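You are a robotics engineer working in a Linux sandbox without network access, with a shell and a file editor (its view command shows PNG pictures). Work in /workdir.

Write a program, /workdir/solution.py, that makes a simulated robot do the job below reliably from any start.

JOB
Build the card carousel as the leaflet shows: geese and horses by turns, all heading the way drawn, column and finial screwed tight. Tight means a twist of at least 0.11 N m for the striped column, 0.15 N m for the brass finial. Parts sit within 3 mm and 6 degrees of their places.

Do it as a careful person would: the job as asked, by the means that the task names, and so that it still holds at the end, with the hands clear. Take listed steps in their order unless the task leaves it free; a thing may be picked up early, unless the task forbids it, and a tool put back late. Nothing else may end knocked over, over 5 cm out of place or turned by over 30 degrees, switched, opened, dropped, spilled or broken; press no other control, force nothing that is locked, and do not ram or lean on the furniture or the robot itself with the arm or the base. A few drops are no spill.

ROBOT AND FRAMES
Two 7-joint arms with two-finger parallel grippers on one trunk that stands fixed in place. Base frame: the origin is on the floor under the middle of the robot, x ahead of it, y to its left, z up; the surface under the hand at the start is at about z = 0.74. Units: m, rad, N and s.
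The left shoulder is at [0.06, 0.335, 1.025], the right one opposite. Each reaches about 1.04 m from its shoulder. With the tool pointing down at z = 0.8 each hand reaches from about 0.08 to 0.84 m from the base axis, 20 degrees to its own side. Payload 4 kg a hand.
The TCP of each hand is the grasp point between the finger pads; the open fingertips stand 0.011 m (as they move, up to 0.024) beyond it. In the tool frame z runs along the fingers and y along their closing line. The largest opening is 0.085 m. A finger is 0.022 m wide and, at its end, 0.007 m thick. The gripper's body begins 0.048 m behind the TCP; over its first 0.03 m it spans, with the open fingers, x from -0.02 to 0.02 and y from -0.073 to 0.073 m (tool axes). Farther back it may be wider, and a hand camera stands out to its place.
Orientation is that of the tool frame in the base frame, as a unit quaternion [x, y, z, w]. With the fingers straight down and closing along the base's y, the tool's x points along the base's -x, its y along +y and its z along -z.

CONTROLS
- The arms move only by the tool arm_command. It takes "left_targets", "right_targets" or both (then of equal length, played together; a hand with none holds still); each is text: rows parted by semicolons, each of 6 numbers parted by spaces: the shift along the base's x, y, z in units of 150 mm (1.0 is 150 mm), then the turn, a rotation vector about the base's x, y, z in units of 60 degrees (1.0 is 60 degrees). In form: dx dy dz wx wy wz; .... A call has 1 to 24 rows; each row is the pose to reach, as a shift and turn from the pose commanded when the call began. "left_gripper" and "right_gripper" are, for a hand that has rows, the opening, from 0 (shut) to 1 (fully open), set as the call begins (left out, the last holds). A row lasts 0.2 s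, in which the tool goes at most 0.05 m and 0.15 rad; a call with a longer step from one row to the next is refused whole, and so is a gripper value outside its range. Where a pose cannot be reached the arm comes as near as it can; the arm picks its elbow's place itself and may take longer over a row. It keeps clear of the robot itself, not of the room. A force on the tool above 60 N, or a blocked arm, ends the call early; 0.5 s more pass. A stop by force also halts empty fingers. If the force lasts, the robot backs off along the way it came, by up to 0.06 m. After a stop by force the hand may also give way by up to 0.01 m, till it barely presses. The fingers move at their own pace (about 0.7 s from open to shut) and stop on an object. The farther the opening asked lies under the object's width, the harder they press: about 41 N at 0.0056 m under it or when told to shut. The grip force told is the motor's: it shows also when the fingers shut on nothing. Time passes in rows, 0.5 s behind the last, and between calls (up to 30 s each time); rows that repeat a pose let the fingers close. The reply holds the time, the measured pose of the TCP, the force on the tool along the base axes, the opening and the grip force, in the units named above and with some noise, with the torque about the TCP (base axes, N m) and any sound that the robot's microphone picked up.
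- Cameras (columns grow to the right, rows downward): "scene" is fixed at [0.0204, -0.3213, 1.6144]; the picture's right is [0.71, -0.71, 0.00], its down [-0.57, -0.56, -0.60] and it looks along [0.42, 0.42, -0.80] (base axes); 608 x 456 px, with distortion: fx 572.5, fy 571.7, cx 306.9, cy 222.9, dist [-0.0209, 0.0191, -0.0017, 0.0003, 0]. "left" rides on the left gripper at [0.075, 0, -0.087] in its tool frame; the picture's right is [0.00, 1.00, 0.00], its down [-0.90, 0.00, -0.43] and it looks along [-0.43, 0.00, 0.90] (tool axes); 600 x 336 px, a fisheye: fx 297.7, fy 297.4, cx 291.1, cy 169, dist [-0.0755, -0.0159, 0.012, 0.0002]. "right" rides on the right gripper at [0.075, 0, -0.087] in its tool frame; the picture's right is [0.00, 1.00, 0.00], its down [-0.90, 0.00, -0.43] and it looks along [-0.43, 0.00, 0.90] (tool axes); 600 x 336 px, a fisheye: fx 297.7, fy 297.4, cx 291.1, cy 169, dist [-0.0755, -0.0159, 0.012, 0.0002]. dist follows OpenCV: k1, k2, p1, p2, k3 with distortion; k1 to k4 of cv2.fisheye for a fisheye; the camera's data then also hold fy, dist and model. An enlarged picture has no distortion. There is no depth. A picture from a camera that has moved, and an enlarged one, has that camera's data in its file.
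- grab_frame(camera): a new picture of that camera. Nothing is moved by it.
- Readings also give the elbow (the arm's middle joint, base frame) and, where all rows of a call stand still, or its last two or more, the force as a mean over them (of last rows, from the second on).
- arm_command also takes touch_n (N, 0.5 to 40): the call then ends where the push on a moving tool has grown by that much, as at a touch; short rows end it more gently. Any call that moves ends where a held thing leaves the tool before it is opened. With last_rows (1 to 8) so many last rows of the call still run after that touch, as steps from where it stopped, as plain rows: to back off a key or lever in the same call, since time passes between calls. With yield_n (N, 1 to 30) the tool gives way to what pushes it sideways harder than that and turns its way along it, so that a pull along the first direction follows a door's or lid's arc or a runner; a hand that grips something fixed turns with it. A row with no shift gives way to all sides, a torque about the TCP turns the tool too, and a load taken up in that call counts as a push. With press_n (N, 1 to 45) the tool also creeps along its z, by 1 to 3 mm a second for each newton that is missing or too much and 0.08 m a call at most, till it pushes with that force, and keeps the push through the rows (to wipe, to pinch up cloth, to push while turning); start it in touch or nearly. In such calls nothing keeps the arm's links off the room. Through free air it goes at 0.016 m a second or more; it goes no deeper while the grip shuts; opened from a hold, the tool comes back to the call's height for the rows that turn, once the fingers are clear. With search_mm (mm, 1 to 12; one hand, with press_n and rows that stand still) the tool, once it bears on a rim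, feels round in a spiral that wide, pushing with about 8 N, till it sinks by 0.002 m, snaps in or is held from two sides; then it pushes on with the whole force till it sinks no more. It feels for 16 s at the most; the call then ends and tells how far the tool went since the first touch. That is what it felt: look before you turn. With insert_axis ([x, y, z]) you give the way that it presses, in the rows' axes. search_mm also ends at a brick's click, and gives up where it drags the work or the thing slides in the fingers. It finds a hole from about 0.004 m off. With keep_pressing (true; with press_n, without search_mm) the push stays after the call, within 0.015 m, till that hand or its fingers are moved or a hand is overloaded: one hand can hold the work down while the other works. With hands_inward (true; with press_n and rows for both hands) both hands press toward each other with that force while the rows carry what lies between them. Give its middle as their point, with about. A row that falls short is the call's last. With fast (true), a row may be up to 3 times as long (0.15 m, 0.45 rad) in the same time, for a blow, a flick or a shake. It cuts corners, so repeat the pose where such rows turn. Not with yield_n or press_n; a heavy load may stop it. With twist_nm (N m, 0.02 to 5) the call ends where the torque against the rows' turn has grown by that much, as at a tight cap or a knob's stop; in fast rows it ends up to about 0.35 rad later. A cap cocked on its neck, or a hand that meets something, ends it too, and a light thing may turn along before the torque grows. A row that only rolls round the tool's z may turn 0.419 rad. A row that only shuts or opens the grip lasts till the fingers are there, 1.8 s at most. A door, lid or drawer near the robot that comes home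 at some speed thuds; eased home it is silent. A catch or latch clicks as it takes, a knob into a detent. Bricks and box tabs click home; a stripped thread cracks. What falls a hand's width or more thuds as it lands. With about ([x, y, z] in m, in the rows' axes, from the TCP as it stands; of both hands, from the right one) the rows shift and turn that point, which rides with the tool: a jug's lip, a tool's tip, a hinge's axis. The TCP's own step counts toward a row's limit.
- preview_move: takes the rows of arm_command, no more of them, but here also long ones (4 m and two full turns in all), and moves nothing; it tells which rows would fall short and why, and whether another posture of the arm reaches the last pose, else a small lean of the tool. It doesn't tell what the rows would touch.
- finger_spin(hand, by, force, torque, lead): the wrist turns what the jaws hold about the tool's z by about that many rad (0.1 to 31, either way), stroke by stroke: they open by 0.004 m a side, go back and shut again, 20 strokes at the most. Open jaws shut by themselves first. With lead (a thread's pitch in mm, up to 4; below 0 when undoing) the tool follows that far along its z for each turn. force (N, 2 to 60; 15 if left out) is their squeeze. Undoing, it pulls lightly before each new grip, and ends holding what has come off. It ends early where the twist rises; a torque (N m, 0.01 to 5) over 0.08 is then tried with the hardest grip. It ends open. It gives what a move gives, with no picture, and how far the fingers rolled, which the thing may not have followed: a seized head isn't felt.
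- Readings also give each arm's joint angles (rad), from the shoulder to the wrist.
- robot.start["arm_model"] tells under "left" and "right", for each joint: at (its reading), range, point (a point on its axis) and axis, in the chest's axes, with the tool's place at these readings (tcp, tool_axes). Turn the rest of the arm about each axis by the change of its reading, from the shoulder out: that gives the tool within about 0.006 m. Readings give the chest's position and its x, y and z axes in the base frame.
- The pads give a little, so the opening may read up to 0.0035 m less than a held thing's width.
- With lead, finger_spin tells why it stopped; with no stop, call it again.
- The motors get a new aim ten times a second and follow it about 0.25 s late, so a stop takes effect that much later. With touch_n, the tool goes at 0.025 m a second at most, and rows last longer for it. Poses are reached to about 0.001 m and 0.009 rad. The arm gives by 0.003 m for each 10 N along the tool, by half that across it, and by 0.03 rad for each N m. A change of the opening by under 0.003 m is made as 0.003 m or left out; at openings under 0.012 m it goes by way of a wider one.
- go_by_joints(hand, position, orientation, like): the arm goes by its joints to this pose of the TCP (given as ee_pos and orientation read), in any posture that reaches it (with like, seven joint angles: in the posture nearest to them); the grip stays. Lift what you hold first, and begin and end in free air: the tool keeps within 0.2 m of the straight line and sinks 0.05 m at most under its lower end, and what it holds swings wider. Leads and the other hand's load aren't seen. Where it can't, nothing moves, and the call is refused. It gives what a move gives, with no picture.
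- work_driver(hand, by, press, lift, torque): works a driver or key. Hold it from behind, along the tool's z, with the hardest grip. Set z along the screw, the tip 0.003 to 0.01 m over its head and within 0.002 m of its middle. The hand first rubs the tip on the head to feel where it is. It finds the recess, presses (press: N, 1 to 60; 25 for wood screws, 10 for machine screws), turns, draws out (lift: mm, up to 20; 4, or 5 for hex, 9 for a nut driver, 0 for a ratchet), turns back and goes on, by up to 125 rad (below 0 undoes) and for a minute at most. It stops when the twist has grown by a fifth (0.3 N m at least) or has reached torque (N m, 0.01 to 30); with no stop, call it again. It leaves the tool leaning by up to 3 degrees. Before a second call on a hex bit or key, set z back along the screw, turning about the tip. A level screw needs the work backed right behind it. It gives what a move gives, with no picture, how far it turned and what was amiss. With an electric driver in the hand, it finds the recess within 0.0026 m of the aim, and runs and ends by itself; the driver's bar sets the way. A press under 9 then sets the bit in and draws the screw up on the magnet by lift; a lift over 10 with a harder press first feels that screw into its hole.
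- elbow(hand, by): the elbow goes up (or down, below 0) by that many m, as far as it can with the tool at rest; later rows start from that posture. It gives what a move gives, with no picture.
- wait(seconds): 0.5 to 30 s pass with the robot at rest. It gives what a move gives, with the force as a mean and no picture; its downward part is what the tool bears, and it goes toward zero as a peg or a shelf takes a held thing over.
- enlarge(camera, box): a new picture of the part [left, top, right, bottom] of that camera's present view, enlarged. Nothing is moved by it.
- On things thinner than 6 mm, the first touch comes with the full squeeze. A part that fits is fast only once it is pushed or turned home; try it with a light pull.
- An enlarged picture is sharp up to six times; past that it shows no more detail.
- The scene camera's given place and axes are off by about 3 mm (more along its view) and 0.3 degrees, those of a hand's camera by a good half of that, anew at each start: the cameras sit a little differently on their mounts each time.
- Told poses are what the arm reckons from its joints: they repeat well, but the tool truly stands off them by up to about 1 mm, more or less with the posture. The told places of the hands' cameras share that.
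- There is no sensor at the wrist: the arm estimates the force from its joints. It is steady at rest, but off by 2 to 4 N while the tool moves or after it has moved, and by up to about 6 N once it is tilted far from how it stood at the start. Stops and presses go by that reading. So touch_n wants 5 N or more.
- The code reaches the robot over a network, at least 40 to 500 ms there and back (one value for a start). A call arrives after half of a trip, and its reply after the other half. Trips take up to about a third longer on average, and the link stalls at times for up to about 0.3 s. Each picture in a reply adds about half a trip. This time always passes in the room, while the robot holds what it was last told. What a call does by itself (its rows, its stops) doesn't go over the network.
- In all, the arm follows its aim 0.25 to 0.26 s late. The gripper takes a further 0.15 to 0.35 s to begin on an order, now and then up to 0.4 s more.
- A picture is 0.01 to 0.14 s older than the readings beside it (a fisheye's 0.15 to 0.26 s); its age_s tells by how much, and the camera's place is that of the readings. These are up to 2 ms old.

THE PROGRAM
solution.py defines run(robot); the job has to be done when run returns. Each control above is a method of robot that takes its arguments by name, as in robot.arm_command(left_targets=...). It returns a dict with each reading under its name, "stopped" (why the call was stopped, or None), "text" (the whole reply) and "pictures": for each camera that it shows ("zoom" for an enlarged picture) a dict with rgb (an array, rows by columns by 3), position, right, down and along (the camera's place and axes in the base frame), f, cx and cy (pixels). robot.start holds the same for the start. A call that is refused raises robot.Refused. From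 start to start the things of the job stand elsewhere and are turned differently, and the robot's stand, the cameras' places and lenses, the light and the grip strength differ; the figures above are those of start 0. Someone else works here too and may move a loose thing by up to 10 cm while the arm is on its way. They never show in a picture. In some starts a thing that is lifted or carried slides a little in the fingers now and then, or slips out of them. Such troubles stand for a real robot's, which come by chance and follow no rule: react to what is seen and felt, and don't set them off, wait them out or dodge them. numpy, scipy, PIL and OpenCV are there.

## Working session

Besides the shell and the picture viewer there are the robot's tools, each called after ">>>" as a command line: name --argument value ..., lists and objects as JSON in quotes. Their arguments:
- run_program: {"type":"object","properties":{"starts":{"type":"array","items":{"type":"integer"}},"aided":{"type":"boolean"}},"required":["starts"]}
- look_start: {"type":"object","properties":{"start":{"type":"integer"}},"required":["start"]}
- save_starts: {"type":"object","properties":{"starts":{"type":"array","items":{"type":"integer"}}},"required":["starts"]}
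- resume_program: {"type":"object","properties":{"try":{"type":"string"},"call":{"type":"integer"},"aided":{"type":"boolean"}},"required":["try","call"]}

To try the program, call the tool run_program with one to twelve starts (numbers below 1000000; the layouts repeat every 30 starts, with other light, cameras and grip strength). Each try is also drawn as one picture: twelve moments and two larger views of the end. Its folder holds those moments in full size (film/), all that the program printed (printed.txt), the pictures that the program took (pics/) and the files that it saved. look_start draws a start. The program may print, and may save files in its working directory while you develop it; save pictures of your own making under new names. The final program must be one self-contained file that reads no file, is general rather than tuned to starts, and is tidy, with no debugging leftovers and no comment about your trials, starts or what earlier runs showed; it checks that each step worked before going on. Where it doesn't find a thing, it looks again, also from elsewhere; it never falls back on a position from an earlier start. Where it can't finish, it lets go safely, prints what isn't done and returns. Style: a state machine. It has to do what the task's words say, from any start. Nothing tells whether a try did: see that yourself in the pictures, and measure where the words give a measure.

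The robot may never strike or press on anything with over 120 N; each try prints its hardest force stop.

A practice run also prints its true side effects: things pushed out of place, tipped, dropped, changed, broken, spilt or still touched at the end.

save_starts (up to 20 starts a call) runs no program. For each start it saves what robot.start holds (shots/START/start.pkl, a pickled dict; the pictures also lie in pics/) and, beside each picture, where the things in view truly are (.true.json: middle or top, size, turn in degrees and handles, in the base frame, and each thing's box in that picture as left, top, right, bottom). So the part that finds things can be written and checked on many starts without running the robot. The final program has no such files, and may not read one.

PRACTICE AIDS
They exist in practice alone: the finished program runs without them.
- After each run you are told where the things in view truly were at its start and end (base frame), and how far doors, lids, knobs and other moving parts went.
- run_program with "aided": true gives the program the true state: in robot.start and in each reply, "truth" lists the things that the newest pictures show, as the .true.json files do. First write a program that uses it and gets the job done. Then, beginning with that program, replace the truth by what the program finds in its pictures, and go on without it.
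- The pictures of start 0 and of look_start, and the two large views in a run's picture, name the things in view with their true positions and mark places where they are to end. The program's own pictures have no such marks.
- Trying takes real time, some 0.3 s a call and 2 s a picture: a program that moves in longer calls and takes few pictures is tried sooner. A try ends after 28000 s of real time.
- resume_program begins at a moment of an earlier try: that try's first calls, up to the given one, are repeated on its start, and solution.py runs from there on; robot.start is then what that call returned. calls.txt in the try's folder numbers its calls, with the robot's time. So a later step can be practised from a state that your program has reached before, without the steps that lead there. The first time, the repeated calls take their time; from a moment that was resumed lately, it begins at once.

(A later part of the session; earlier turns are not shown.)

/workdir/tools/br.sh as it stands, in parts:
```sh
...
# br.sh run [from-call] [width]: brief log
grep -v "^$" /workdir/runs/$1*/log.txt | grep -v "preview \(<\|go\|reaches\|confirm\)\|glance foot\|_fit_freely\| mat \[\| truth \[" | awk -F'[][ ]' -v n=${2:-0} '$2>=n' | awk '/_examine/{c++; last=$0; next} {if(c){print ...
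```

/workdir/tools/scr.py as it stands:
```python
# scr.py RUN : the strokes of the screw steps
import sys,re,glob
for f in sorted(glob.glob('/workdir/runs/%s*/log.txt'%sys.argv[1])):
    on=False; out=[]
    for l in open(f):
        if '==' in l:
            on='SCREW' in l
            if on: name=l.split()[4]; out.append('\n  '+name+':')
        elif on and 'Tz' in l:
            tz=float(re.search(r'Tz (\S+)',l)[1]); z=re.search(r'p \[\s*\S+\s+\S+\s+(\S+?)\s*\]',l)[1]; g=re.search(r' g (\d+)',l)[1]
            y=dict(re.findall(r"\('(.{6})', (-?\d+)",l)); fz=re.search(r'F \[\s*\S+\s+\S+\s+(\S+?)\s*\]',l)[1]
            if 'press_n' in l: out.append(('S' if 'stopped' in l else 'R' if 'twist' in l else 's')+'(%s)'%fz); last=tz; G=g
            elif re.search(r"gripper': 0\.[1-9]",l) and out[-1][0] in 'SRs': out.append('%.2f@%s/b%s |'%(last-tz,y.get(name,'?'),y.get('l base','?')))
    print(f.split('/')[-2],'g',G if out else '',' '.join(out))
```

>>> run_program --starts '[63,68,73,89]' --aided true

```text
start 63: the program ran to its end; ended at 869 s after 551 calls; force stops 0; side effects: none; picture: runs/050_start63/film.png
truly, at the start (base frame, m): carousel base middle [0.461, 0.021, 0.78], turned -91.0 degrees; plastic washer middle [0.298, 0.159, 0.759], turned -91.0 degrees; carousel deck middle [0.297, 0.313, 0.762], turned -25.0 degrees; carousel goose middle [0.433, -0.134, 0.801], turned -91.0 degrees; carousel horse middle [0.431, -0.209, 0.801], turned -91.0 degrees; carousel goose middle [0.51, -0.285, 0.801], turned -91.0 degrees; carousel horse middle [0.513, -0.135, 0.801], turned -91.0 degrees; carousel goose middle [0.511, -0.21, 0.801], turned -91.0 degrees; carousel horse middle [0.43, -0.284, 0.801], turned -91.0 degrees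; striped canopy middle [0.492, 0.285, 0.773], turned -91.0 degrees; pennant flag middle [0.321, -0.229, 0.777], turned -91.0 degrees; striped column middle [0.627, 0.178, 0.755], turned 6.0 degrees; brass finial middle [0.264, -0.11, 0.762], turned -123.0 degrees; carousel leaflet middle [0.743, 0.095, 0.873], turned -88.0 degrees; carousel project board middle [0.406, 0.022, 0.751], turned -91.0 degrees
truly, at the end (base frame, m): carousel base middle [0.482, 0.088, 0.78], turned -97.0 degrees; carousel deck middle [0.482, 0.087, 0.786], turned -36.0 degrees; carousel goose middle [0.433, -0.134, 0.801], turned -91.0 degrees; carousel horse middle [0.431, -0.209, 0.801], turned -91.0 degrees; carousel goose middle [0.51, -0.285, 0.801], turned -91.0 degrees; carousel horse middle [0.513, -0.135, 0.801], turned -91.0 degrees; carousel goose middle [0.511, -0.21, 0.801], turned -91.0 degrees; carousel horse middle [0.43, -0.284, 0.801], turned -91.0 degrees; striped canopy middle [0.482, 0.088, 0.896], turned 164.0 degrees; pennant flag middle [0.321, -0.23, 0.777], turned -91.0 degrees; striped column middle [0.482, 0.088, 0.866], turned -128.0 degrees; brass finial middle [0.482, 0.088, 0.934], turned -138.0 degrees; carousel project board middle [0.406, 0.022, 0.751], turned -91.0 degrees; tree layer middle [0.526, -0.565, 0.799], turned -90.0 degrees; carousel leaflet middle [0.743, 0.095, 0.873], turned -88.0 degrees; battery light bar middle [0.479, -0.565, 0.757], turned -90.0 degrees
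   4 can    3 col   1 Tz -0.07 Txy -0.27  0.04 F -2.2  1.9  3.4 z 949.1 g 23  
p4     rel  1149 base    4 can    3 col   1 Tz  0.15 Txy -0.11 -0.01 F -2.2  0.8  2.9 z 949.2 g 24  
p4     rel  1151 base    4 can    3 col   1 Tz -0.01 Txy -0.09 -0.22 F -2.9  1.6  3.4 z 948.8 g 24  
p4     rel  1160 base    4 can    3 col   1 Tz -0.05 Txy  0.06  0.17 F -1.3  0.0  6.1 z 948.7 g 24  
p4     rel  1161 base    4 can    3 col   1 Tz  0.08 Txy -0.01 -0.35 F -3.5  0.9  5.4 z 948.4 g 24  
p4     rel  1161 base    4 can    3 col   1 Tz  0.19 Txy -0.17 -0.11 F -1.3  0.9  3.1 z 947.9 g 24  
p4     rel  1161 base    4 can    3 col   1 Tz  0.01 Txy  0.09  0.08 F -0.8 -1.7  2.5 z 947.2 g 24  
p4     rel  1161 base    5 can    3 col   0 Tz  0.20 Txy -0.06 -0.38 F -2.8 -0.4  3.9 z 946.7 g 24  
open   rel  1161 base    5 can    3 col   0 Tz  0.02 Txy  0.04 -0.34 F -3.5  0.0  0.5 z 945.3 g 0  
shut   rel  1161 base    5 can    3 col   0 Tz -0.09 Txy -0.45 -0.04 F -2.4  3.1 -1.2 z 949.6 g 24  
p0     rel  1161 base    5 can    3 col   0 Tz  0.19 Txy -0.15 -0.21 F -2.2  1.4 -1.8 z 949.5 g 24  
p0     rel  1161 base    5 can    3 col   0 Tz -0.08 Txy -0.06  0.05 F -1.7 -0.1 -0.4 z 949.4 g 24  
p0     rel  1161 base    5 can    3 col   0 Tz  0.15 Txy -0.23 -0.36 F -1.8  1.2 -0.9 z 949.4 g 24  
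p0     rel  1161 base    5 can    3 col   0 Tz  0.07 Txy -0.12  0.04 F -1.2  0.6 -1.7 z 949.4 g 24  
open   rel  1161 base    5 can    3 col   0 Tz -0.09 Txy -0.13  0.03 F -1.1  0.8 -1.8 z 949.4 g 0  
shut   rel  1161 base    5 can    3 col   0 Tz -0.05 Txy -0.11 -0.03 F -2.5  0.0  0.9 z 949.6 g 24  
undo   rel  1160 base    5 can    2 col   0 Tz -0.24 Txy -0.37 -0.24 F -3.9  3.2  5.3 z 949.3 g 24  
undo   rel  1155 base    5 can   -3 col  -5 Tz -0.11 Txy  0.10 -0.13 F -1.2  0.0  5.7 z 949.2 g 24  
undo   rel  1149 base    5 can   -8 col -10 Tz -0.09 Txy  0.13 -0.18 F -3.5  0.0  4.7 z 949.2 g 24  
undo   rel  1143 base    5 can  -12 col -14 Tz -0.20 Txy  0.28 -0.09 F -3.0 -0.5  4.6 z 949.2 g 24  
undo   rel  1137 base    5 can  -18 col -20 Tz -0.09 Txy -0.09 -0.06 F -1.0  0.0  3.3 z 949.3 g 24  
undo   rel  1131 base    5 can  -24 col -26 Tz -0.14 Txy -0.28 -0.19 F -2.2  1.6  5.2 z 949.2 g 24  
undo   rel  1125 base    5 can  -30 col -32 Tz -0.05 Txy -0.09  0.09 F -2.1  0.6  6.7 z 949.0 g 24  
undo   rel  1119 base    5 can  -36 col -38 Tz -0.22 Txy -0.02 -0.32 F -4.1  0.0  3.8 z 949.1 g 25  
open   rel  1119 base    5 can  -36 col -38 Tz -0.19 Txy -0.11 -0.37 F -3.1  0.2 -1.7 z 949.2 g 0

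start 68: the program ran to its end; ended at 1468 s after 854 calls; force stops 0; side effects: none; picture: runs/050_start68/film.png
truly, at the start (base frame, m): carousel base middle [0.523, -0.057, 0.78], turned -89.0 degrees; plastic washer middle [0.356, 0.076, 0.759], turned -89.0 degrees; carousel deck middle [0.384, 0.196, 0.762], turned -89.0 degrees; carousel goose middle [0.5, -0.212, 0.801], turned -89.0 degrees; carousel horse middle [0.501, -0.287, 0.801], turned -89.0 degrees; carousel goose middle [0.582, -0.361, 0.801], turned -89.0 degrees; carousel horse middle [0.58, -0.211, 0.801], turned -89.0 degrees; carousel goose middle [0.581, -0.286, 0.801], turned -89.0 degrees; carousel horse middle [0.502, -0.362, 0.801], turned -89.0 degrees; striped canopy middle [0.546, 0.209, 0.773], turned -89.0 degrees; pennant flag middle [0.392, -0.311, 0.777], turned -89.0 degrees; striped column middle [0.663, 0.122, 0.755], turned -72.0 degrees; brass finial middle [0.326, -0.12, 0.762], turned -165.0 degrees; carousel project board middle [0.468, -0.058, 0.751], turned -89.0 degrees; carousel leaflet middle [0.792, -0.053, 0.873], turned -89.0 degrees; tree layer middle [0.576, -0.615, 0.799], turned -90.0 degrees
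truly, at the end (base frame, m): carousel base middle [0.528, -0.051, 0.78], turned 65.0 degrees; carousel deck middle [0.529, -0.05, 0.786], turned 80.0 degrees; carousel goose middle [0.502, -0.213, 0.801], turned -89.0 degrees; carousel horse middle [0.502, -0.288, 0.801], turned -89.0 degrees; carousel goose middle [0.583, -0.362, 0.801], turned -89.0 degrees; carousel horse middle [0.582, -0.212, 0.801], turned -89.0 degrees; carousel goose middle [0.582, -0.287, 0.801], turned -89.0 degrees; carousel horse middle [0.503, -0.363, 0.801], turned -89.0 degrees; striped canopy middle [0.528, -0.05, 0.896], turned -18.0 degrees; pennant flag middle [0.392, -0.312, 0.777], turned -89.0 degrees; brass finial middle [0.528, -0.051, 0.934], turned -131.0 degrees; carousel project board middle [0.47, -0.058, 0.751], turned -89.0 degrees; carousel leaflet middle [0.792, -0.053, 0.873], turned -89.0 degrees
 181 can    4 col   3 Tz  0.05 Txy -0.10  0.00 F  0.7 -0.8  0.3 z 949.4 g 30  
p4     rel  1097 base  182 can    5 col   3 Tz -0.14 Txy -0.07 -0.15 F -1.2  0.9  2.7 z 948.7 g 30  
p4     rel  1105 base  183 can    4 col   2 Tz -0.07 Txy  0.24 -0.10 F -2.1 -1.4  3.2 z 948.7 g 30  
p4     rel  1116 base  183 can    5 col   3 Tz -0.01 Txy -0.18  0.18 F -0.9  2.0  3.8 z 948.6 g 29  
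p4     rel  1121 base  188 can    4 col   2 Tz -0.15 Txy  0.18 -0.03 F  2.6 -0.9  4.5 z 948.3 g 30  
p4     rel  1130 base  188 can    4 col   2 Tz -0.13 Txy  0.03  0.25 F  2.3  0.2  4.5 z 948.3 g 29  
p4     rel  1139 base  188 can    5 col   3 Tz  0.10 Txy  0.02 -0.18 F -1.8  0.5  3.3 z 948.3 g 30  
p4     rel  1139 base  190 can    4 col   2 Tz  0.08 Txy  0.07  0.09 F  2.0  0.6  4.3 z 948.0 g 30  
open   rel  1139 base  190 can    4 col   2 Tz -0.21 Txy  0.20  0.00 F  1.0 -1.7  1.8 z 946.9 g 0  
shut   rel  1139 base  190 can    4 col   2 Tz -0.23 Txy  0.22 -0.17 F  4.2  0.2  1.8 z 950.8 g 30  
p0     rel  1139 base  197 can    5 col   3 Tz -0.16 Txy -0.17 -0.04 F  1.1 -3.2  2.7 z 950.2 g 30  
p0     rel  1139 base  205 can    5 col   3 Tz -0.27 Txy -0.17  0.14 F -1.7 -2.0  2.4 z 949.8 g 30  
p0     rel  1139 base  214 can    5 col   3 Tz -0.31 Txy -0.29  0.09 F  0.5  3.0  1.8 z 950.6 g 30  
p0     rel  1139 base  222 can    5 col   2 Tz -0.19 Txy -0.19 -0.31 F  2.0  1.9  3.0 z 950.0 g 30  
open   rel  1139 base  222 can    5 col   2 Tz -0.16 Txy -0.13 -0.04 F -0.2  0.3  1.1 z 948.9 g 0  
shut   rel  1139 base  222 can    5 col   2 Tz  0.00 Txy -0.02 -0.01 F -1.5  1.8  1.2 z 949.7 g 30  
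undo   rel  1139 base  217 can    5 col   3 Tz -0.33 Txy -0.08 -0.03 F -0.2 -2.1  3.0 z 949.4 g 30  
undo   rel  1139 base  211 can    5 col   3 Tz -0.21 Txy  0.18 -0.36 F  1.3  2.5  3.9 z 949.2 g 30  
undo   rel  1135 base  210 can    1 col  -1 Tz -0.31 Txy -0.17  0.03 F  3.2  1.6  4.4 z 949.0 g 30  
undo   rel  1131 base  210 can   -3 col  -5 Tz -0.37 Txy  0.00 -0.03 F  2.9 -0.1  5.9 z 948.9 g 30  
undo   rel  1126 base  209 can   -7 col  -9 Tz -0.31 Txy -0.29  0.05 F  2.0  1.4  4.9 z 948.9 g 30  
undo   rel  1122 base  207 can  -11 col -13 Tz -0.20 Txy -0.27 -0.10 F  0.8  1.8  4.8 z 948.9 g 30  
undo   rel  1116 base  207 can  -16 col -18 Tz -0.34 Txy  0.19 -0.13 F  2.1 -0.9  3.6 z 949.0 g 30  
undo   rel  1110 base  207 can  -22 col -24 Tz -0.17 Txy -0.17 -0.31 F  1.9  0.9  3.8 z 949.1 g 30  
open   rel  1110 base  207 can  -22 col -24 Tz -0.18 Txy -0.18 -0.19 F -0.3 -0.4  0.1 z 949.1 g 0

start 73: the program ran to its end; ended at 789 s after 587 calls; force stops 0; side effects: none; picture: runs/050_start73/film.png
truly, at the start (base frame, m): carousel base middle [0.467, -0.12, 0.78], turned -90.0 degrees; plastic washer middle [0.302, 0.016, 0.759], turned -90.0 degrees; carousel deck middle [0.289, 0.139, 0.762], turned -161.0 degrees; carousel goose middle [0.441, -0.274, 0.801], turned -90.0 degrees; carousel horse middle [0.441, -0.35, 0.801], turned -90.0 degrees; carousel goose middle [0.521, -0.425, 0.801], turned -90.0 degrees; carousel horse middle [0.521, -0.275, 0.801], turned -90.0 degrees; carousel goose middle [0.521, -0.35, 0.801], turned -90.0 degrees; carousel horse middle [0.441, -0.425, 0.801], turned -90.0 degrees; striped canopy middle [0.495, 0.145, 0.773], turned -90.0 degrees; pennant flag middle [0.331, -0.372, 0.777], turned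 -90.0 degrees; striped column middle [0.507, 0.015, 0.814], turned -90.0 degrees; brass finial middle [0.325, -0.162, 0.762], turned 128.0 degrees; carousel project board middle [0.412, -0.119, 0.751], turned -90.0 degrees; tree layer middle [0.526, -0.665, 0.799], turned -90.0 degrees; carousel leaflet middle [0.757, -0.12, 0.873], turned -88.0 degrees
truly, at the end (base frame, m): carousel base middle [0.467, -0.12, 0.78], turned -91.0 degrees; carousel deck middle [0.466, -0.12, 0.786], turned 134.0 degrees; carousel goose middle [0.441, -0.275, 0.801], turned -90.0 degrees; carousel horse middle [0.441, -0.35, 0.801], turned -90.0 degrees; carousel goose middle [0.521, -0.425, 0.801], turned -90.0 degrees; carousel horse middle [0.521, -0.275, 0.801], turned -90.0 degrees; carousel goose middle [0.521, -0.35, 0.801], turned -90.0 degrees; carousel horse middle [0.441, -0.425, 0.801], turned -90.0 degrees; striped canopy middle [0.466, -0.12, 0.896], turned 100.0 degrees; pennant flag middle [0.331, -0.373, 0.777], turned -90.0 degrees; striped column middle [0.467, -0.12, 0.866], turned 177.0 degrees; brass finial middle [0.467, -0.12, 0.934], turned 6.0 degrees; carousel project board middle [0.412, -0.119, 0.751], turned -90.0 degrees; carousel leaflet middle [0.757, -0.12, 0.873], turned -88.0 degrees
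   1 can  469 col 469 Tz  0.07 Txy  0.13  0.04 F -0.9 -0.1  5.6 z 949.1 g 32  
p4     rel  1299 base    1 can  469 col 469 Tz  0.08 Txy  0.02  0.34 F  0.6 -0.7  3.6 z 949.0 g 32  
p4     rel  1309 base    1 can  469 col 469 Tz  0.09 Txy -0.04 -0.07 F -0.6  0.4  3.0 z 949.0 g 32  
p4     rel  1319 base    1 can  469 col 469 Tz  0.11 Txy  0.19 -0.09 F -1.7 -1.4  5.3 z 948.9 g 32  
p4     rel  1329 base    1 can  469 col 469 Tz  0.06 Txy  0.08  0.32 F -0.1 -1.1  4.9 z 948.9 g 32  
p4     rel  1339 base    1 can  469 col 469 Tz  0.07 Txy -0.16  0.23 F -0.6  1.3  3.9 z 948.9 g 32  
p4     rel  1349 base    1 can  469 col 469 Tz  0.13 Txy  0.14 -0.19 F -2.2 -1.3  6.0 z 948.8 g 32  
p4     rel  1359 base    1 can  469 col 469 Tz  0.01 Txy -0.10 -0.10 F -1.1  0.8  7.2 z 948.8 g 31  
open   rel  1359 base    1 can  469 col 469 Tz  0.01 Txy -0.06 -0.15 F -0.6  0.5  2.0 z 948.8 g 0  
shut   rel  1359 base    1 can  469 col 469 Tz -0.07 Txy -0.01  0.00 F -1.8 -0.6 -0.4 z 949.4 g 32  
p0     rel  1369 base    1 can  469 col 469 Tz  0.09 Txy  0.12 -0.17 F -0.4 -0.9  1.0 z 949.4 g 32  
p0     rel  1379 base    1 can  469 col 469 Tz  0.11 Txy  0.13 -0.13 F -1.0 -1.1  0.1 z 949.4 g 32  
p0     rel  1389 base    1 can  469 col 469 Tz  0.00 Txy  0.26 -0.14 F -1.4 -1.7  1.0 z 949.3 g 32  
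p0     rel  1399 base    1 can  469 col 469 Tz -0.03 Txy  0.15  0.18 F -0.5 -0.9 -0.6 z 949.3 g 32  
open   rel  1399 base    1 can  469 col 469 Tz -0.04 Txy  0.10  0.17 F -0.5 -0.5 -0.7 z 949.3 g 0  
shut   rel  1399 base    1 can  469 col 469 Tz  0.07 Txy  0.04 -0.08 F -1.2 -0.4  2.4 z 950.2 g 32  
undo   rel  1393 base    1 can  469 col 469 Tz -0.03 Txy  0.17 -0.01 F -1.2 -1.0  4.6 z 950.2 g 32  
undo   rel  1387 base    1 can  469 col 469 Tz -0.01 Txy  0.18 -0.08 F -2.1 -0.8  2.0 z 950.2 g 32  
undo   rel  1381 base    1 can  469 col 469 Tz  0.08 Txy  0.06  0.00 F -2.1  0.3  5.3 z 950.2 g 32  
undo   rel  1375 base    1 can  469 col 469 Tz  0.18 Txy -0.09 -0.08 F -2.4  0.8  5.2 z 950.3 g 32  
undo   rel  1369 base    1 can  469 col 469 Tz  0.17 Txy -0.01 -0.14 F -1.1  0.7  3.6 z 950.3 g 32  
undo   rel  1363 base    1 can  469 col 469 Tz -0.05 Txy -0.15  0.09 F  0.2  0.8  4.3 z 950.3 g 32  
undo   rel  1357 base    1 can  469 col 469 Tz -0.02 Txy  0.07  0.07 F -0.3 -0.1  4.7 z 950.3 g 32  
undo   rel  1351 base    1 can  469 col 469 Tz  0.06 Txy -0.10 -0.05 F -1.7  0.9  5.6 z 950.3 g 32  
open   rel  1351 base    1 can  469 col 469 Tz  0.12 Txy  0.01 -0.10 F -1.4  0.0  1.8 z 949.0 g 0

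start 89: the program ran to its end; ended at 746 s after 476 calls; force stops 0; side effects: none; picture: runs/050_start89/film.png
truly, at the start (base frame, m): carousel base middle [0.447, -0.073, 0.78], turned -88.0 degrees; plastic washer middle [0.277, 0.056, 0.759], turned -88.0 degrees; carousel deck middle [0.303, 0.177, 0.762], turned -88.0 degrees; carousel goose middle [0.427, -0.229, 0.801], turned -88.0 degrees; carousel horse middle [0.429, -0.304, 0.801], turned -88.0 degrees; carousel goose middle [0.512, -0.376, 0.801], turned -88.0 degrees; carousel horse middle [0.507, -0.226, 0.801], turned -88.0 degrees; carousel goose middle [0.509, -0.301, 0.801], turned -88.0 degrees; carousel horse middle [0.432, -0.379, 0.801], turned -88.0 degrees; striped canopy middle [0.477, 0.182, 0.773], turned 91.0 degrees; pennant flag middle [0.32, -0.33, 0.777], turned -88.0 degrees; striped column middle [0.482, 0.063, 0.814], turned -88.0 degrees; brass finial middle [0.365, -0.23, 0.762], turned 119.0 degrees; carousel project board middle [0.392, -0.075, 0.751], turned -88.0 degrees; carousel leaflet middle [0.719, -0.168, 0.873], turned -86.0 degrees
truly, at the end (base frame, m): carousel base middle [0.443, -0.077, 0.78], turned -144.0 degrees; carousel deck middle [0.443, -0.076, 0.786], turned -126.0 degrees; carousel goose middle [0.427, -0.229, 0.801], turned -88.0 degrees; carousel horse middle [0.429, -0.304, 0.801], turned -88.0 degrees; carousel goose middle [0.512, -0.376, 0.801], turned -88.0 degrees; carousel horse middle [0.507, -0.226, 0.801], turned -88.0 degrees; carousel goose middle [0.509, -0.301, 0.801], turned -88.0 degrees; carousel horse middle [0.432, -0.379, 0.801], turned -88.0 degrees; striped canopy middle [0.443, -0.077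, 0.896], turned 69.0 degrees; pennant flag middle [0.32, -0.331, 0.777], turned -88.0 degrees; striped column middle [0.443, -0.077, 0.866], turned 95.0 degrees; brass finial middle [0.443, -0.077, 0.933], turned -173.0 degrees; carousel project board middle [0.392, -0.075, 0.751], turned -88.0 degrees; carousel leaflet middle [0.719, -0.168, 0.873], turned -86.0 degrees
  29 can    2 col   0 Tz  0.06 Txy  0.06  0.06 F  0.6  0.4  5.3 z 949.0 g 38  
p4     rel  1151 base   29 can    2 col   0 Tz  0.11 Txy  0.17 -0.01 F  1.0 -1.1  2.3 z 949.0 g 37  
p4     rel  1159 base   29 can    2 col   0 Tz  0.35 Txy  0.10  0.08 F  0.8 -0.6  4.3 z 948.9 g 37  
p4     rel  1160 base   29 can    3 col   0 Tz  0.15 Txy  0.30  0.13 F  1.4 -0.5  4.4 z 948.4 g 37  
p4     rel  1161 base   29 can    3 col   0 Tz  0.13 Txy  0.31  0.00 F  0.7 -0.1  3.8 z 947.9 g 37  
p4     rel  1161 base   29 can    3 col   1 Tz  0.18 Txy  0.20 -0.33 F  0.5 -1.4  4.4 z 947.6 g 36  
p4     rel  1161 base   30 can    3 col   0 Tz  0.33 Txy  0.33  0.00 F  1.2 -1.6  7.0 z 947.1 g 36  
p4     rel  1161 base   31 can    3 col   0 Tz  0.30 Txy  0.36 -0.16 F  0.1 -1.7  1.1 z 946.8 g 37  
open   rel  1161 base   31 can    3 col   0 Tz  0.00 Txy  0.23  0.08 F  0.9 -0.7  0.1 z 945.5 g 0  
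shut   rel  1161 base   31 can    3 col   0 Tz  0.11 Txy  0.17  0.10 F -1.3 -0.7 -2.6 z 949.3 g 37  
p0     rel  1161 base   38 can    3 col   0 Tz  0.05 Txy  0.16 -0.27 F  1.0 -0.8  1.5 z 949.3 g 36  
p0     rel  1161 base   46 can    2 col   0 Tz -0.05 Txy  0.21  0.05 F -2.7 -0.8  1.2 z 949.2 g 37  
p0     rel  1161 base   54 can    3 col   0 Tz  0.10 Txy  0.32 -0.33 F  2.2 -1.0 -1.1 z 949.5 g 37  
p0     rel  1161 base   62 can    3 col   0 Tz  0.20 Txy  0.38  0.30 F  0.2 -3.5 -1.0 z 949.5 g 37  
open   rel  1161 base   62 can    3 col   0 Tz  0.09 Txy  0.20 -0.18 F -0.3 -1.2  0.0 z 949.8 g 0  
shut   rel  1161 base   62 can    3 col   0 Tz  0.00 Txy  0.18 -0.26 F -0.9 -4.2  0.9 z 950.6 g 37  
undo   rel  1161 base   57 can    3 col   0 Tz  0.01 Txy  0.49 -0.01 F  1.8  1.6  3.8 z 950.0 g 37  
undo   rel  1161 base   52 can    3 col   0 Tz -0.09 Txy  0.28  0.15 F -1.4 -0.1  4.6 z 949.3 g 36  
undo   rel  1156 base   52 can   -2 col  -4 Tz -0.09 Txy  0.05 -0.01 F -3.2  0.3  5.2 z 949.2 g 36  
undo   rel  1151 base   51 can   -2 col  -5 Tz  0.01 Txy  0.48 -0.17 F -3.3 -2.9  3.0 z 949.3 g 36  
undo   rel  1147 base   50 can   -7 col  -9 Tz  0.04 Txy  0.11  0.17 F -1.0 -2.0  6.9 z 949.1 g 37  
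undo   rel  1142 base   49 can  -10 col -12 Tz -0.11 Txy  0.20  0.29 F -0.4 -2.9  1.5 z 949.1 g 37  
undo   rel  1136 base   49 can  -10 col -12 Tz  0.06 Txy -0.25 -0.15 F -3.1  0.2  4.6 z 949.1 g 37  
undo   rel  1130 base   49 can  -11 col -12 Tz -0.04 Txy  0.13  0.02 F -3.0 -2.6  5.0 z 949.3 g 37  
open   rel  1130 base   49 can  -11 col -12 Tz  0.05 Txy  0.32  0.13 F  1.0 -1.3  0.3 z 949.3 g 0
```

```bash
cd /workdir && python tools/scr.py 050 | cut -c1-420 | grep -v "^  finial"; for s in 63 68 73 89; do echo "--- $s"; awk '/rel/{printf "%s %s/%s/%s T%s F%s%s | ", $1,$3,$5,$9,$11,$18,($NF=="STOP"?"S":""); if($1=="open" && NR>13) printf "\n"}' runs/050_start$s/printed.txt | sed 's/open [0-9/-]* /o/g; s/p[024] //g; s/run //g' | head -3 | cut -c1-700; done
```

```text
050_start63 g 25 
  column: R(3.2) 0.02@19/b-92 | R(4.2) 0.03@-161/b-92 | R(2.1) 0.00@19/b-92 | R(3.8) -0.03@-161/b-92 | R(3.3) 0.03@19/b-92 | S(1.) s(2.4) 0.02@-156/b-92 | S(-1.7) s(4.4) 0.41@-162/b-92 | S(-0.2) s(6.2) 0.47@-161/b-92 | 
050_start68 g 30 
  column: R(4.4) 0.14@92/b-89 | R(2.4) -0.07@-87/b-89 | R(3.4) -0.03@92/b-89 | S(0.9) s(4.7) 0.02@17/b-89 | S(1.) s(3.2) -0.09@-43/b-89 | R(3.7) 0.07@137/b-89 | S(0.3) s(4.5) 0.03@103/b-89 | R(3.2) 0.24@-75/b-89 | S(0.) s(2.8) 0.19@-84/b-89 | 
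050_start73 g 32 
  column: R(4.) -0.01@-31/b-90 | R(3.8) 0.02@150/b-90 | S(0.4) s(5.5) 0.03@80/b-90 | S(1.2) s(3.8) 0.01@55/b-90 | S(-0.3) s(1.9) 0.04@-73/b-90 | 
050_start89 g 37 
  column: R(4.7) 0.04@-41/b-88 | S(0.8) s(2.3) 0.02@131/b-88 | R(3.1) 0.02@-50/b-88 | R(4.5) -0.09@130/b-88 | R(2.7) 0.00@-50/b-88 | S(0.6) s(3.4) 0.17@150/b-88 | S(-0.7) s(1.8) 0.40@137/b-90 | S(0.8) s(4.9) 0.55@132/b-95 | 
--- 63
start 0/0/0 T0.02 F-0.6 | 180/0/0 T-0.15 F3.3 | oT0.01 F0.1 | 360/0/0 T0.03 F1.0 | oT0.04 F-1.5 | 540/0/0 T-0.02 F1.8 | oT-0.04 F-3.6 | 720/0/0 T-0.02 F1.6 | oT-0.01 F-1.8 | 899/0/0 T-0.06 F5.1 | oT-0.06 F-0.7 | 1039/0/0 T-0.10 F5.0 | oT-0.11 F-0.9 | 
shut 1039/0/0 T-0.26 F-0.6 | 1049/0/0 T-0.04 F-2.6 | 1059/0/0 T0.05 F0.1 | 1069/0/1 T0.11 F-0.4 | 1079/0/-1 T0.01 F-1.0 | 1084/0/1 T0.13 F-0.9 | 1085/1/1 T0.08 F-2.3 | 1086/1/1 T-0.02 F0.5 | 1086/1/1 T-0.03 F0.1 | 1086/1/1 T-0.04 F-1.0 | 1087/1/1 T0.02 F0.0 | 1087/1/1 T0.20 F-0.9 | 1088/1/1 T0.11 F-1.4 | oT0.00 F-1.4 | 
shut 1088/1/1 T-0.11 F-1.2 | 1096/1/1 T0.09 F2.9 | 1106/1/1 T0.02 F-0.4 | 1115/2/0 T0.06 F3.3 | 1125/2/0 T-0.07 F5.0 | 1129/2/1 T-0.12 F2.1 | 1132/2/1 T0.07 F0.9 | 1131/3/0 T0.13 F3.4 | 1136/3/0 T0.04 F1.0 | oT-0.07 F-0.8 | 
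--- 68
start 0/0/0 T-0.06 F-0.8 | 179/1/-1 T-0.26 F4.9 | oT-0.24 F0.6 | 359/1/-1 T-0.14 F4.1 | oT-0.14 F0.3 | 539/1/-1 T-0.15 F7.1 | oT-0.16 F2.5 | 
720/1/-1 T-0.08 F3.8 | oT-0.10 F-0.9 | 
900/1/-1 T-0.19 F2.5 | oT-0.16 F-0.1 | 
--- 73
start 0/0/0 T-0.03 F0.3 | 180/0/83 T0.03 F3.0 | oT0.11 F0.5 | 360/0/166 T0.05 F3.2 | oT0.03 F-0.4 | 539/1/249 T0.03 F5.3 | oT0.02 F0.9 | 719/1/332 T0.06 F4.4 | oT0.07 F0.4 | 899/1/416 T0.04 F4.9 | oT0.02 F0.5 | 
1039/1/469 T0.15 F2.7 | oT0.09 F-0.4 | 
shut 1039/1/469 T0.03 F2.4 | 1049/1/469 T-0.05 F-0.9 | 1059/1/469 T-0.08 F0.3 | 1069/1/469 T-0.16 F1.1 | 1079/1/469 T-0.13 F-0.1 | 1089/1/469 T0.02 F0.9 | 1099/1/469 T0.03 F0.9 | 1109/1/469 T-0.16 F1.9 | 1119/1/469 T0.07 F0.7 | 1129/1/469 T0.08 F1.5 | 1139/1/469 T-0.02 F-0.3 | 1149/1/469 T-0.02 F0.5 | 1159/1/469 T0.14 F-0.6 | oT0.17 F-0.2 | 
--- 89
start 0/0/0 T0.20 F-0.8 | 180/0/0 T0.12 F3.2 | oT0.16 F-0.9 | 360/0/0 T0.03 F2.9 | oT0.01 F-0.9 | 540/0/0 T0.09 F1.8 | oT0.11 F-1.2 | 720/0/0 T0.08 F3.5 | oT0.11 F0.2 | 901/0/0 T0.05 F3.5 | oT0.04 F-0.5 | 1040/0/0 T0.06 F6.1 | oT0.06 F0.4 | shut 1040/0/0 T-0.14 F0.5 | 1051/0/0 T0.00 F-1.7 | 1061/0/0 T0.02 F-1.4 | 1071/0/0 T-0.03 F-1.1 | 1081/0/0 T0.14 F0.7 | 1085/0/1 T0.14 F-0.2 | 1086/5/0 T0.28 F-1.1 | 1092/8/0 T0.29 F0.0 | 1093/14/0 T0.22 F-1.6 | 1093/18/0 T0.24 F-0.3 | 1093/18/0 T0.17 F-1.5 | 1093/18/0 T0.19 F-0.4 | 1094/18/0 T0.33 F-0.6 | oT0.11 F-0.6 | 
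shut 1094/18/0 T0.03 F-0.8 | 1103/18/0 T0.03 F3.1 | 1110/19/0 T0.16 F3.5 | 1110/23/0 T0.14 F1.0 | 1113/23/0 T0.09 F2.3 | 1123/23/-5 T0.08 F3.0 | 1127/23/-2 T0.20 F1.8 | 1133/23/0 T0.19 F0.9 | 1134/23/0 T0.28 F2.0 | oT-0.10 F-0.1 | 
shut 1134/23/0 T-0.05 F0.2 | 1133/27/0 T0.18 F-0.1 | 1133/27/0 T0.00 F0.3 | 1133/27/0 T0.15 F-1.8 | 1134/29/0 T0.30 F-0.3 | oT0.13 F-0.8 | 
```

```bash
cd /workdir
for s in 88 62; do awk '/== /{if($4=="MOUNT"&&prev=="MOUNT"){printf "%s",buf; print "  ...again"; c=1} else if(c){printf "%s\n",buf; c=0}; prev=$4; buf=""} {buf=buf $0 "\n"}' runs/049_start$s/log.txt | grep "measure_\|touch_n': [68]\|again\|glance" | sed -e 's/  */ /g; s/\[ /[/g; s/stopped in row/STOP row/; s/ [0-9]*s\]/]/' | cut -c1-175; done
```

```text
[183] f041_column_measure_mouth sup 0.61 p [553.6 100. 812. ] loc [2.2 -2.6 0. ] rot [0. 0. -0.] 
[185] f042_column_measure_load sup 0.90 p [553.4 99.3 835.1] loc [0.7 -0.1 -2. ] rot [-0.1 -0.3 -0. ] TRUE d[-1. -0. 1.] tilt 0 yaw 16.0 (est lean 0.2 yaw -105)
[186] glance foot [553.23, 99.58, 834.83]
[188] glance foot [553.72, 99.63, 819.66]
[190] glance foot [554.03, 100.36, 814.83]
[191] l {'touch_n': 6} p [553.6 102. 902.3] F [-1.6 2.7 -0.3] Tz 0.00 w 29.7 g 37 STOP row 9 (left hand): the force on the tool changed by as much as was asked; the c 
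[192] l {'touch_n': 8} p [553.5 102.2 902.3] F [-1.1 2.2 -0.1] Tz -0.01 w 29.7 g 37 STOP row 6 (left hand): the force on the tool changed by as much as was asked; the c 
 ...again
[196] f044_column_measure_mouth sup 0.78 p [555.5 101.3 812. ] loc [0.8 -1.3 0. ] rot [0. 0. 0.] 
[198] f045_column_measure_load sup 0.90 p [555.5 100.3 835.6] loc [0.1 0. -2.1] rot [0. -0.1 -0. ] TRUE d[-1. -0. 2.] tilt 0 yaw 16.0 (est lean 0.1 yaw -105)
[199] glance foot [555.47, 100.5, 835.57]
[201] glance foot [555.66, 100.94, 820.29]
[203] glance foot [556.29, 101.69, 814.61]
[205] glance foot [555.23, 101.38, 820.07]
[207] glance foot [555.39, 101.32, 813.98]
[208] l {'touch_n': 6} p [555.6 103.2 894.1] F [0.5 3.9 2.7] Tz 0.02 w 29.7 g 37 
[286] f054_goose_measure_mouth sup 1.00 p [513.8 132.1 783. ] loc [1. 0.7 0. ] rot [0. 0. 0.] 
[286] f055_goose_measure_foot sup 1.00 p [513.3 132.9 808.2] loc [0.1 -0.5 -0. ] rot [-0. 0. 0.] TRUE d[-0. 0. 0.] tilt 1 yaw -124.0 (est lean 0.1 yaw -123)
[287] glance foot [513.44, 133.01, 808.36]
[289] glance foot [513.58, 133.13, 790.63]
[291] glance foot [514.02, 132.05, 785.34]
[292] l {'touch_n': 6} p [517.4 135. 882.9] F [-1.4 -1. 1.1] Tz 0.02 w 2.6 g 32 STOP row 8 (left hand): the force on the tool changed by as much as was asked; the c 
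[293] l {'touch_n': 8} p [517.8 135.4 882.7] F [-1.2 -0.1 1.3] Tz 0.03 w 2.6 g 32 STOP row 6 (left hand): the force on the tool changed by as much as was asked; the c 
 ...again
[298] f057_goose_measure_mouth sup 1.00 p [513.9 133.5 783. ] loc [-0.7 -0.2 0. ] rot [0. 0. 0.] 
[298] f058_goose_measure_foot sup 1.00 p [515.6 134.9 808.4] loc [-2. -0. -0.] rot [0. 0. -0.] TRUE d[-1. -2. -2.] tilt 1 yaw -123.0 (est lean 0.3 yaw -123)
[299] glance foot [515.62, 134.83, 808.33]
[301] glance foot [513.71, 133.72, 791.09]
[303] glance foot [514.07, 133.11, 786.47]
[304] l {'touch_n': 6} p [515.8 134.8 873.7] F [-1. -0.6 0.4] Tz 0.04 w 2.6 g 32 
[357] f073_goose_measure_mouth sup 0.50 p [496.1 -164.4 783. ] loc [-2.7 0. 0. ] rot [0. 0. 0.] 
[357] f074_goose_measure_foot sup 1.00 p [499.2 -162.8 809. ] loc [0.8 -0.1 0. ] rot [0. -0. -0.] TRUE d[1. 1. 0.] tilt 0 yaw 33.0 (est lean 0.2 yaw 33)
[358] glance foot [499.17, -162.85, 808.9]
[360] glance foot [498.51, -162.9, 790.49]
[362] glance foot [498.45, -162.69, 786.13]
[363] r {'touch_n': 6} p [502.4 -160.3 884.5] F [-1. 0.5 1.9] Tz 0.05 w 3.2 g 37 STOP row 8 (right hand): the force on the tool changed by as much as was asked; the 
[364] r {'touch_n': 8} p [502.6 -160.4 884.4] F [-1.5 2. 1.5] Tz 0.04 w 3.2 g 37 STOP row 6 (right hand): the force on the tool changed by as much as was asked; the 
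 ...again
[369] f076_goose_measure_mouth sup 1.00 p [495.2 -164.5 783. ] loc [0.7 0.2 0. ] rot [0. 0. -0.] 
[369] f077_goose_measure_foot sup 1.00 p [495.2 -165.2 808.4] loc [1.3 -0.1 -0. ] rot [0. -0. -0.] TRUE d[-0. -0. -2.] tilt 0 yaw 28.0 (est lean 0.3 yaw 28)
[370] glance foot [495.36, -165.11, 808.33]
[372] glance foot [495.47, -164.83, 790.84]
[374] glance foot [495.07, -164.91, 785.72]
[375] r {'touch_n': 6} p [497.5 -163.1 875.2] F [-0.7 0.5 0.6] Tz 0.00 w 3.2 g 36 
```

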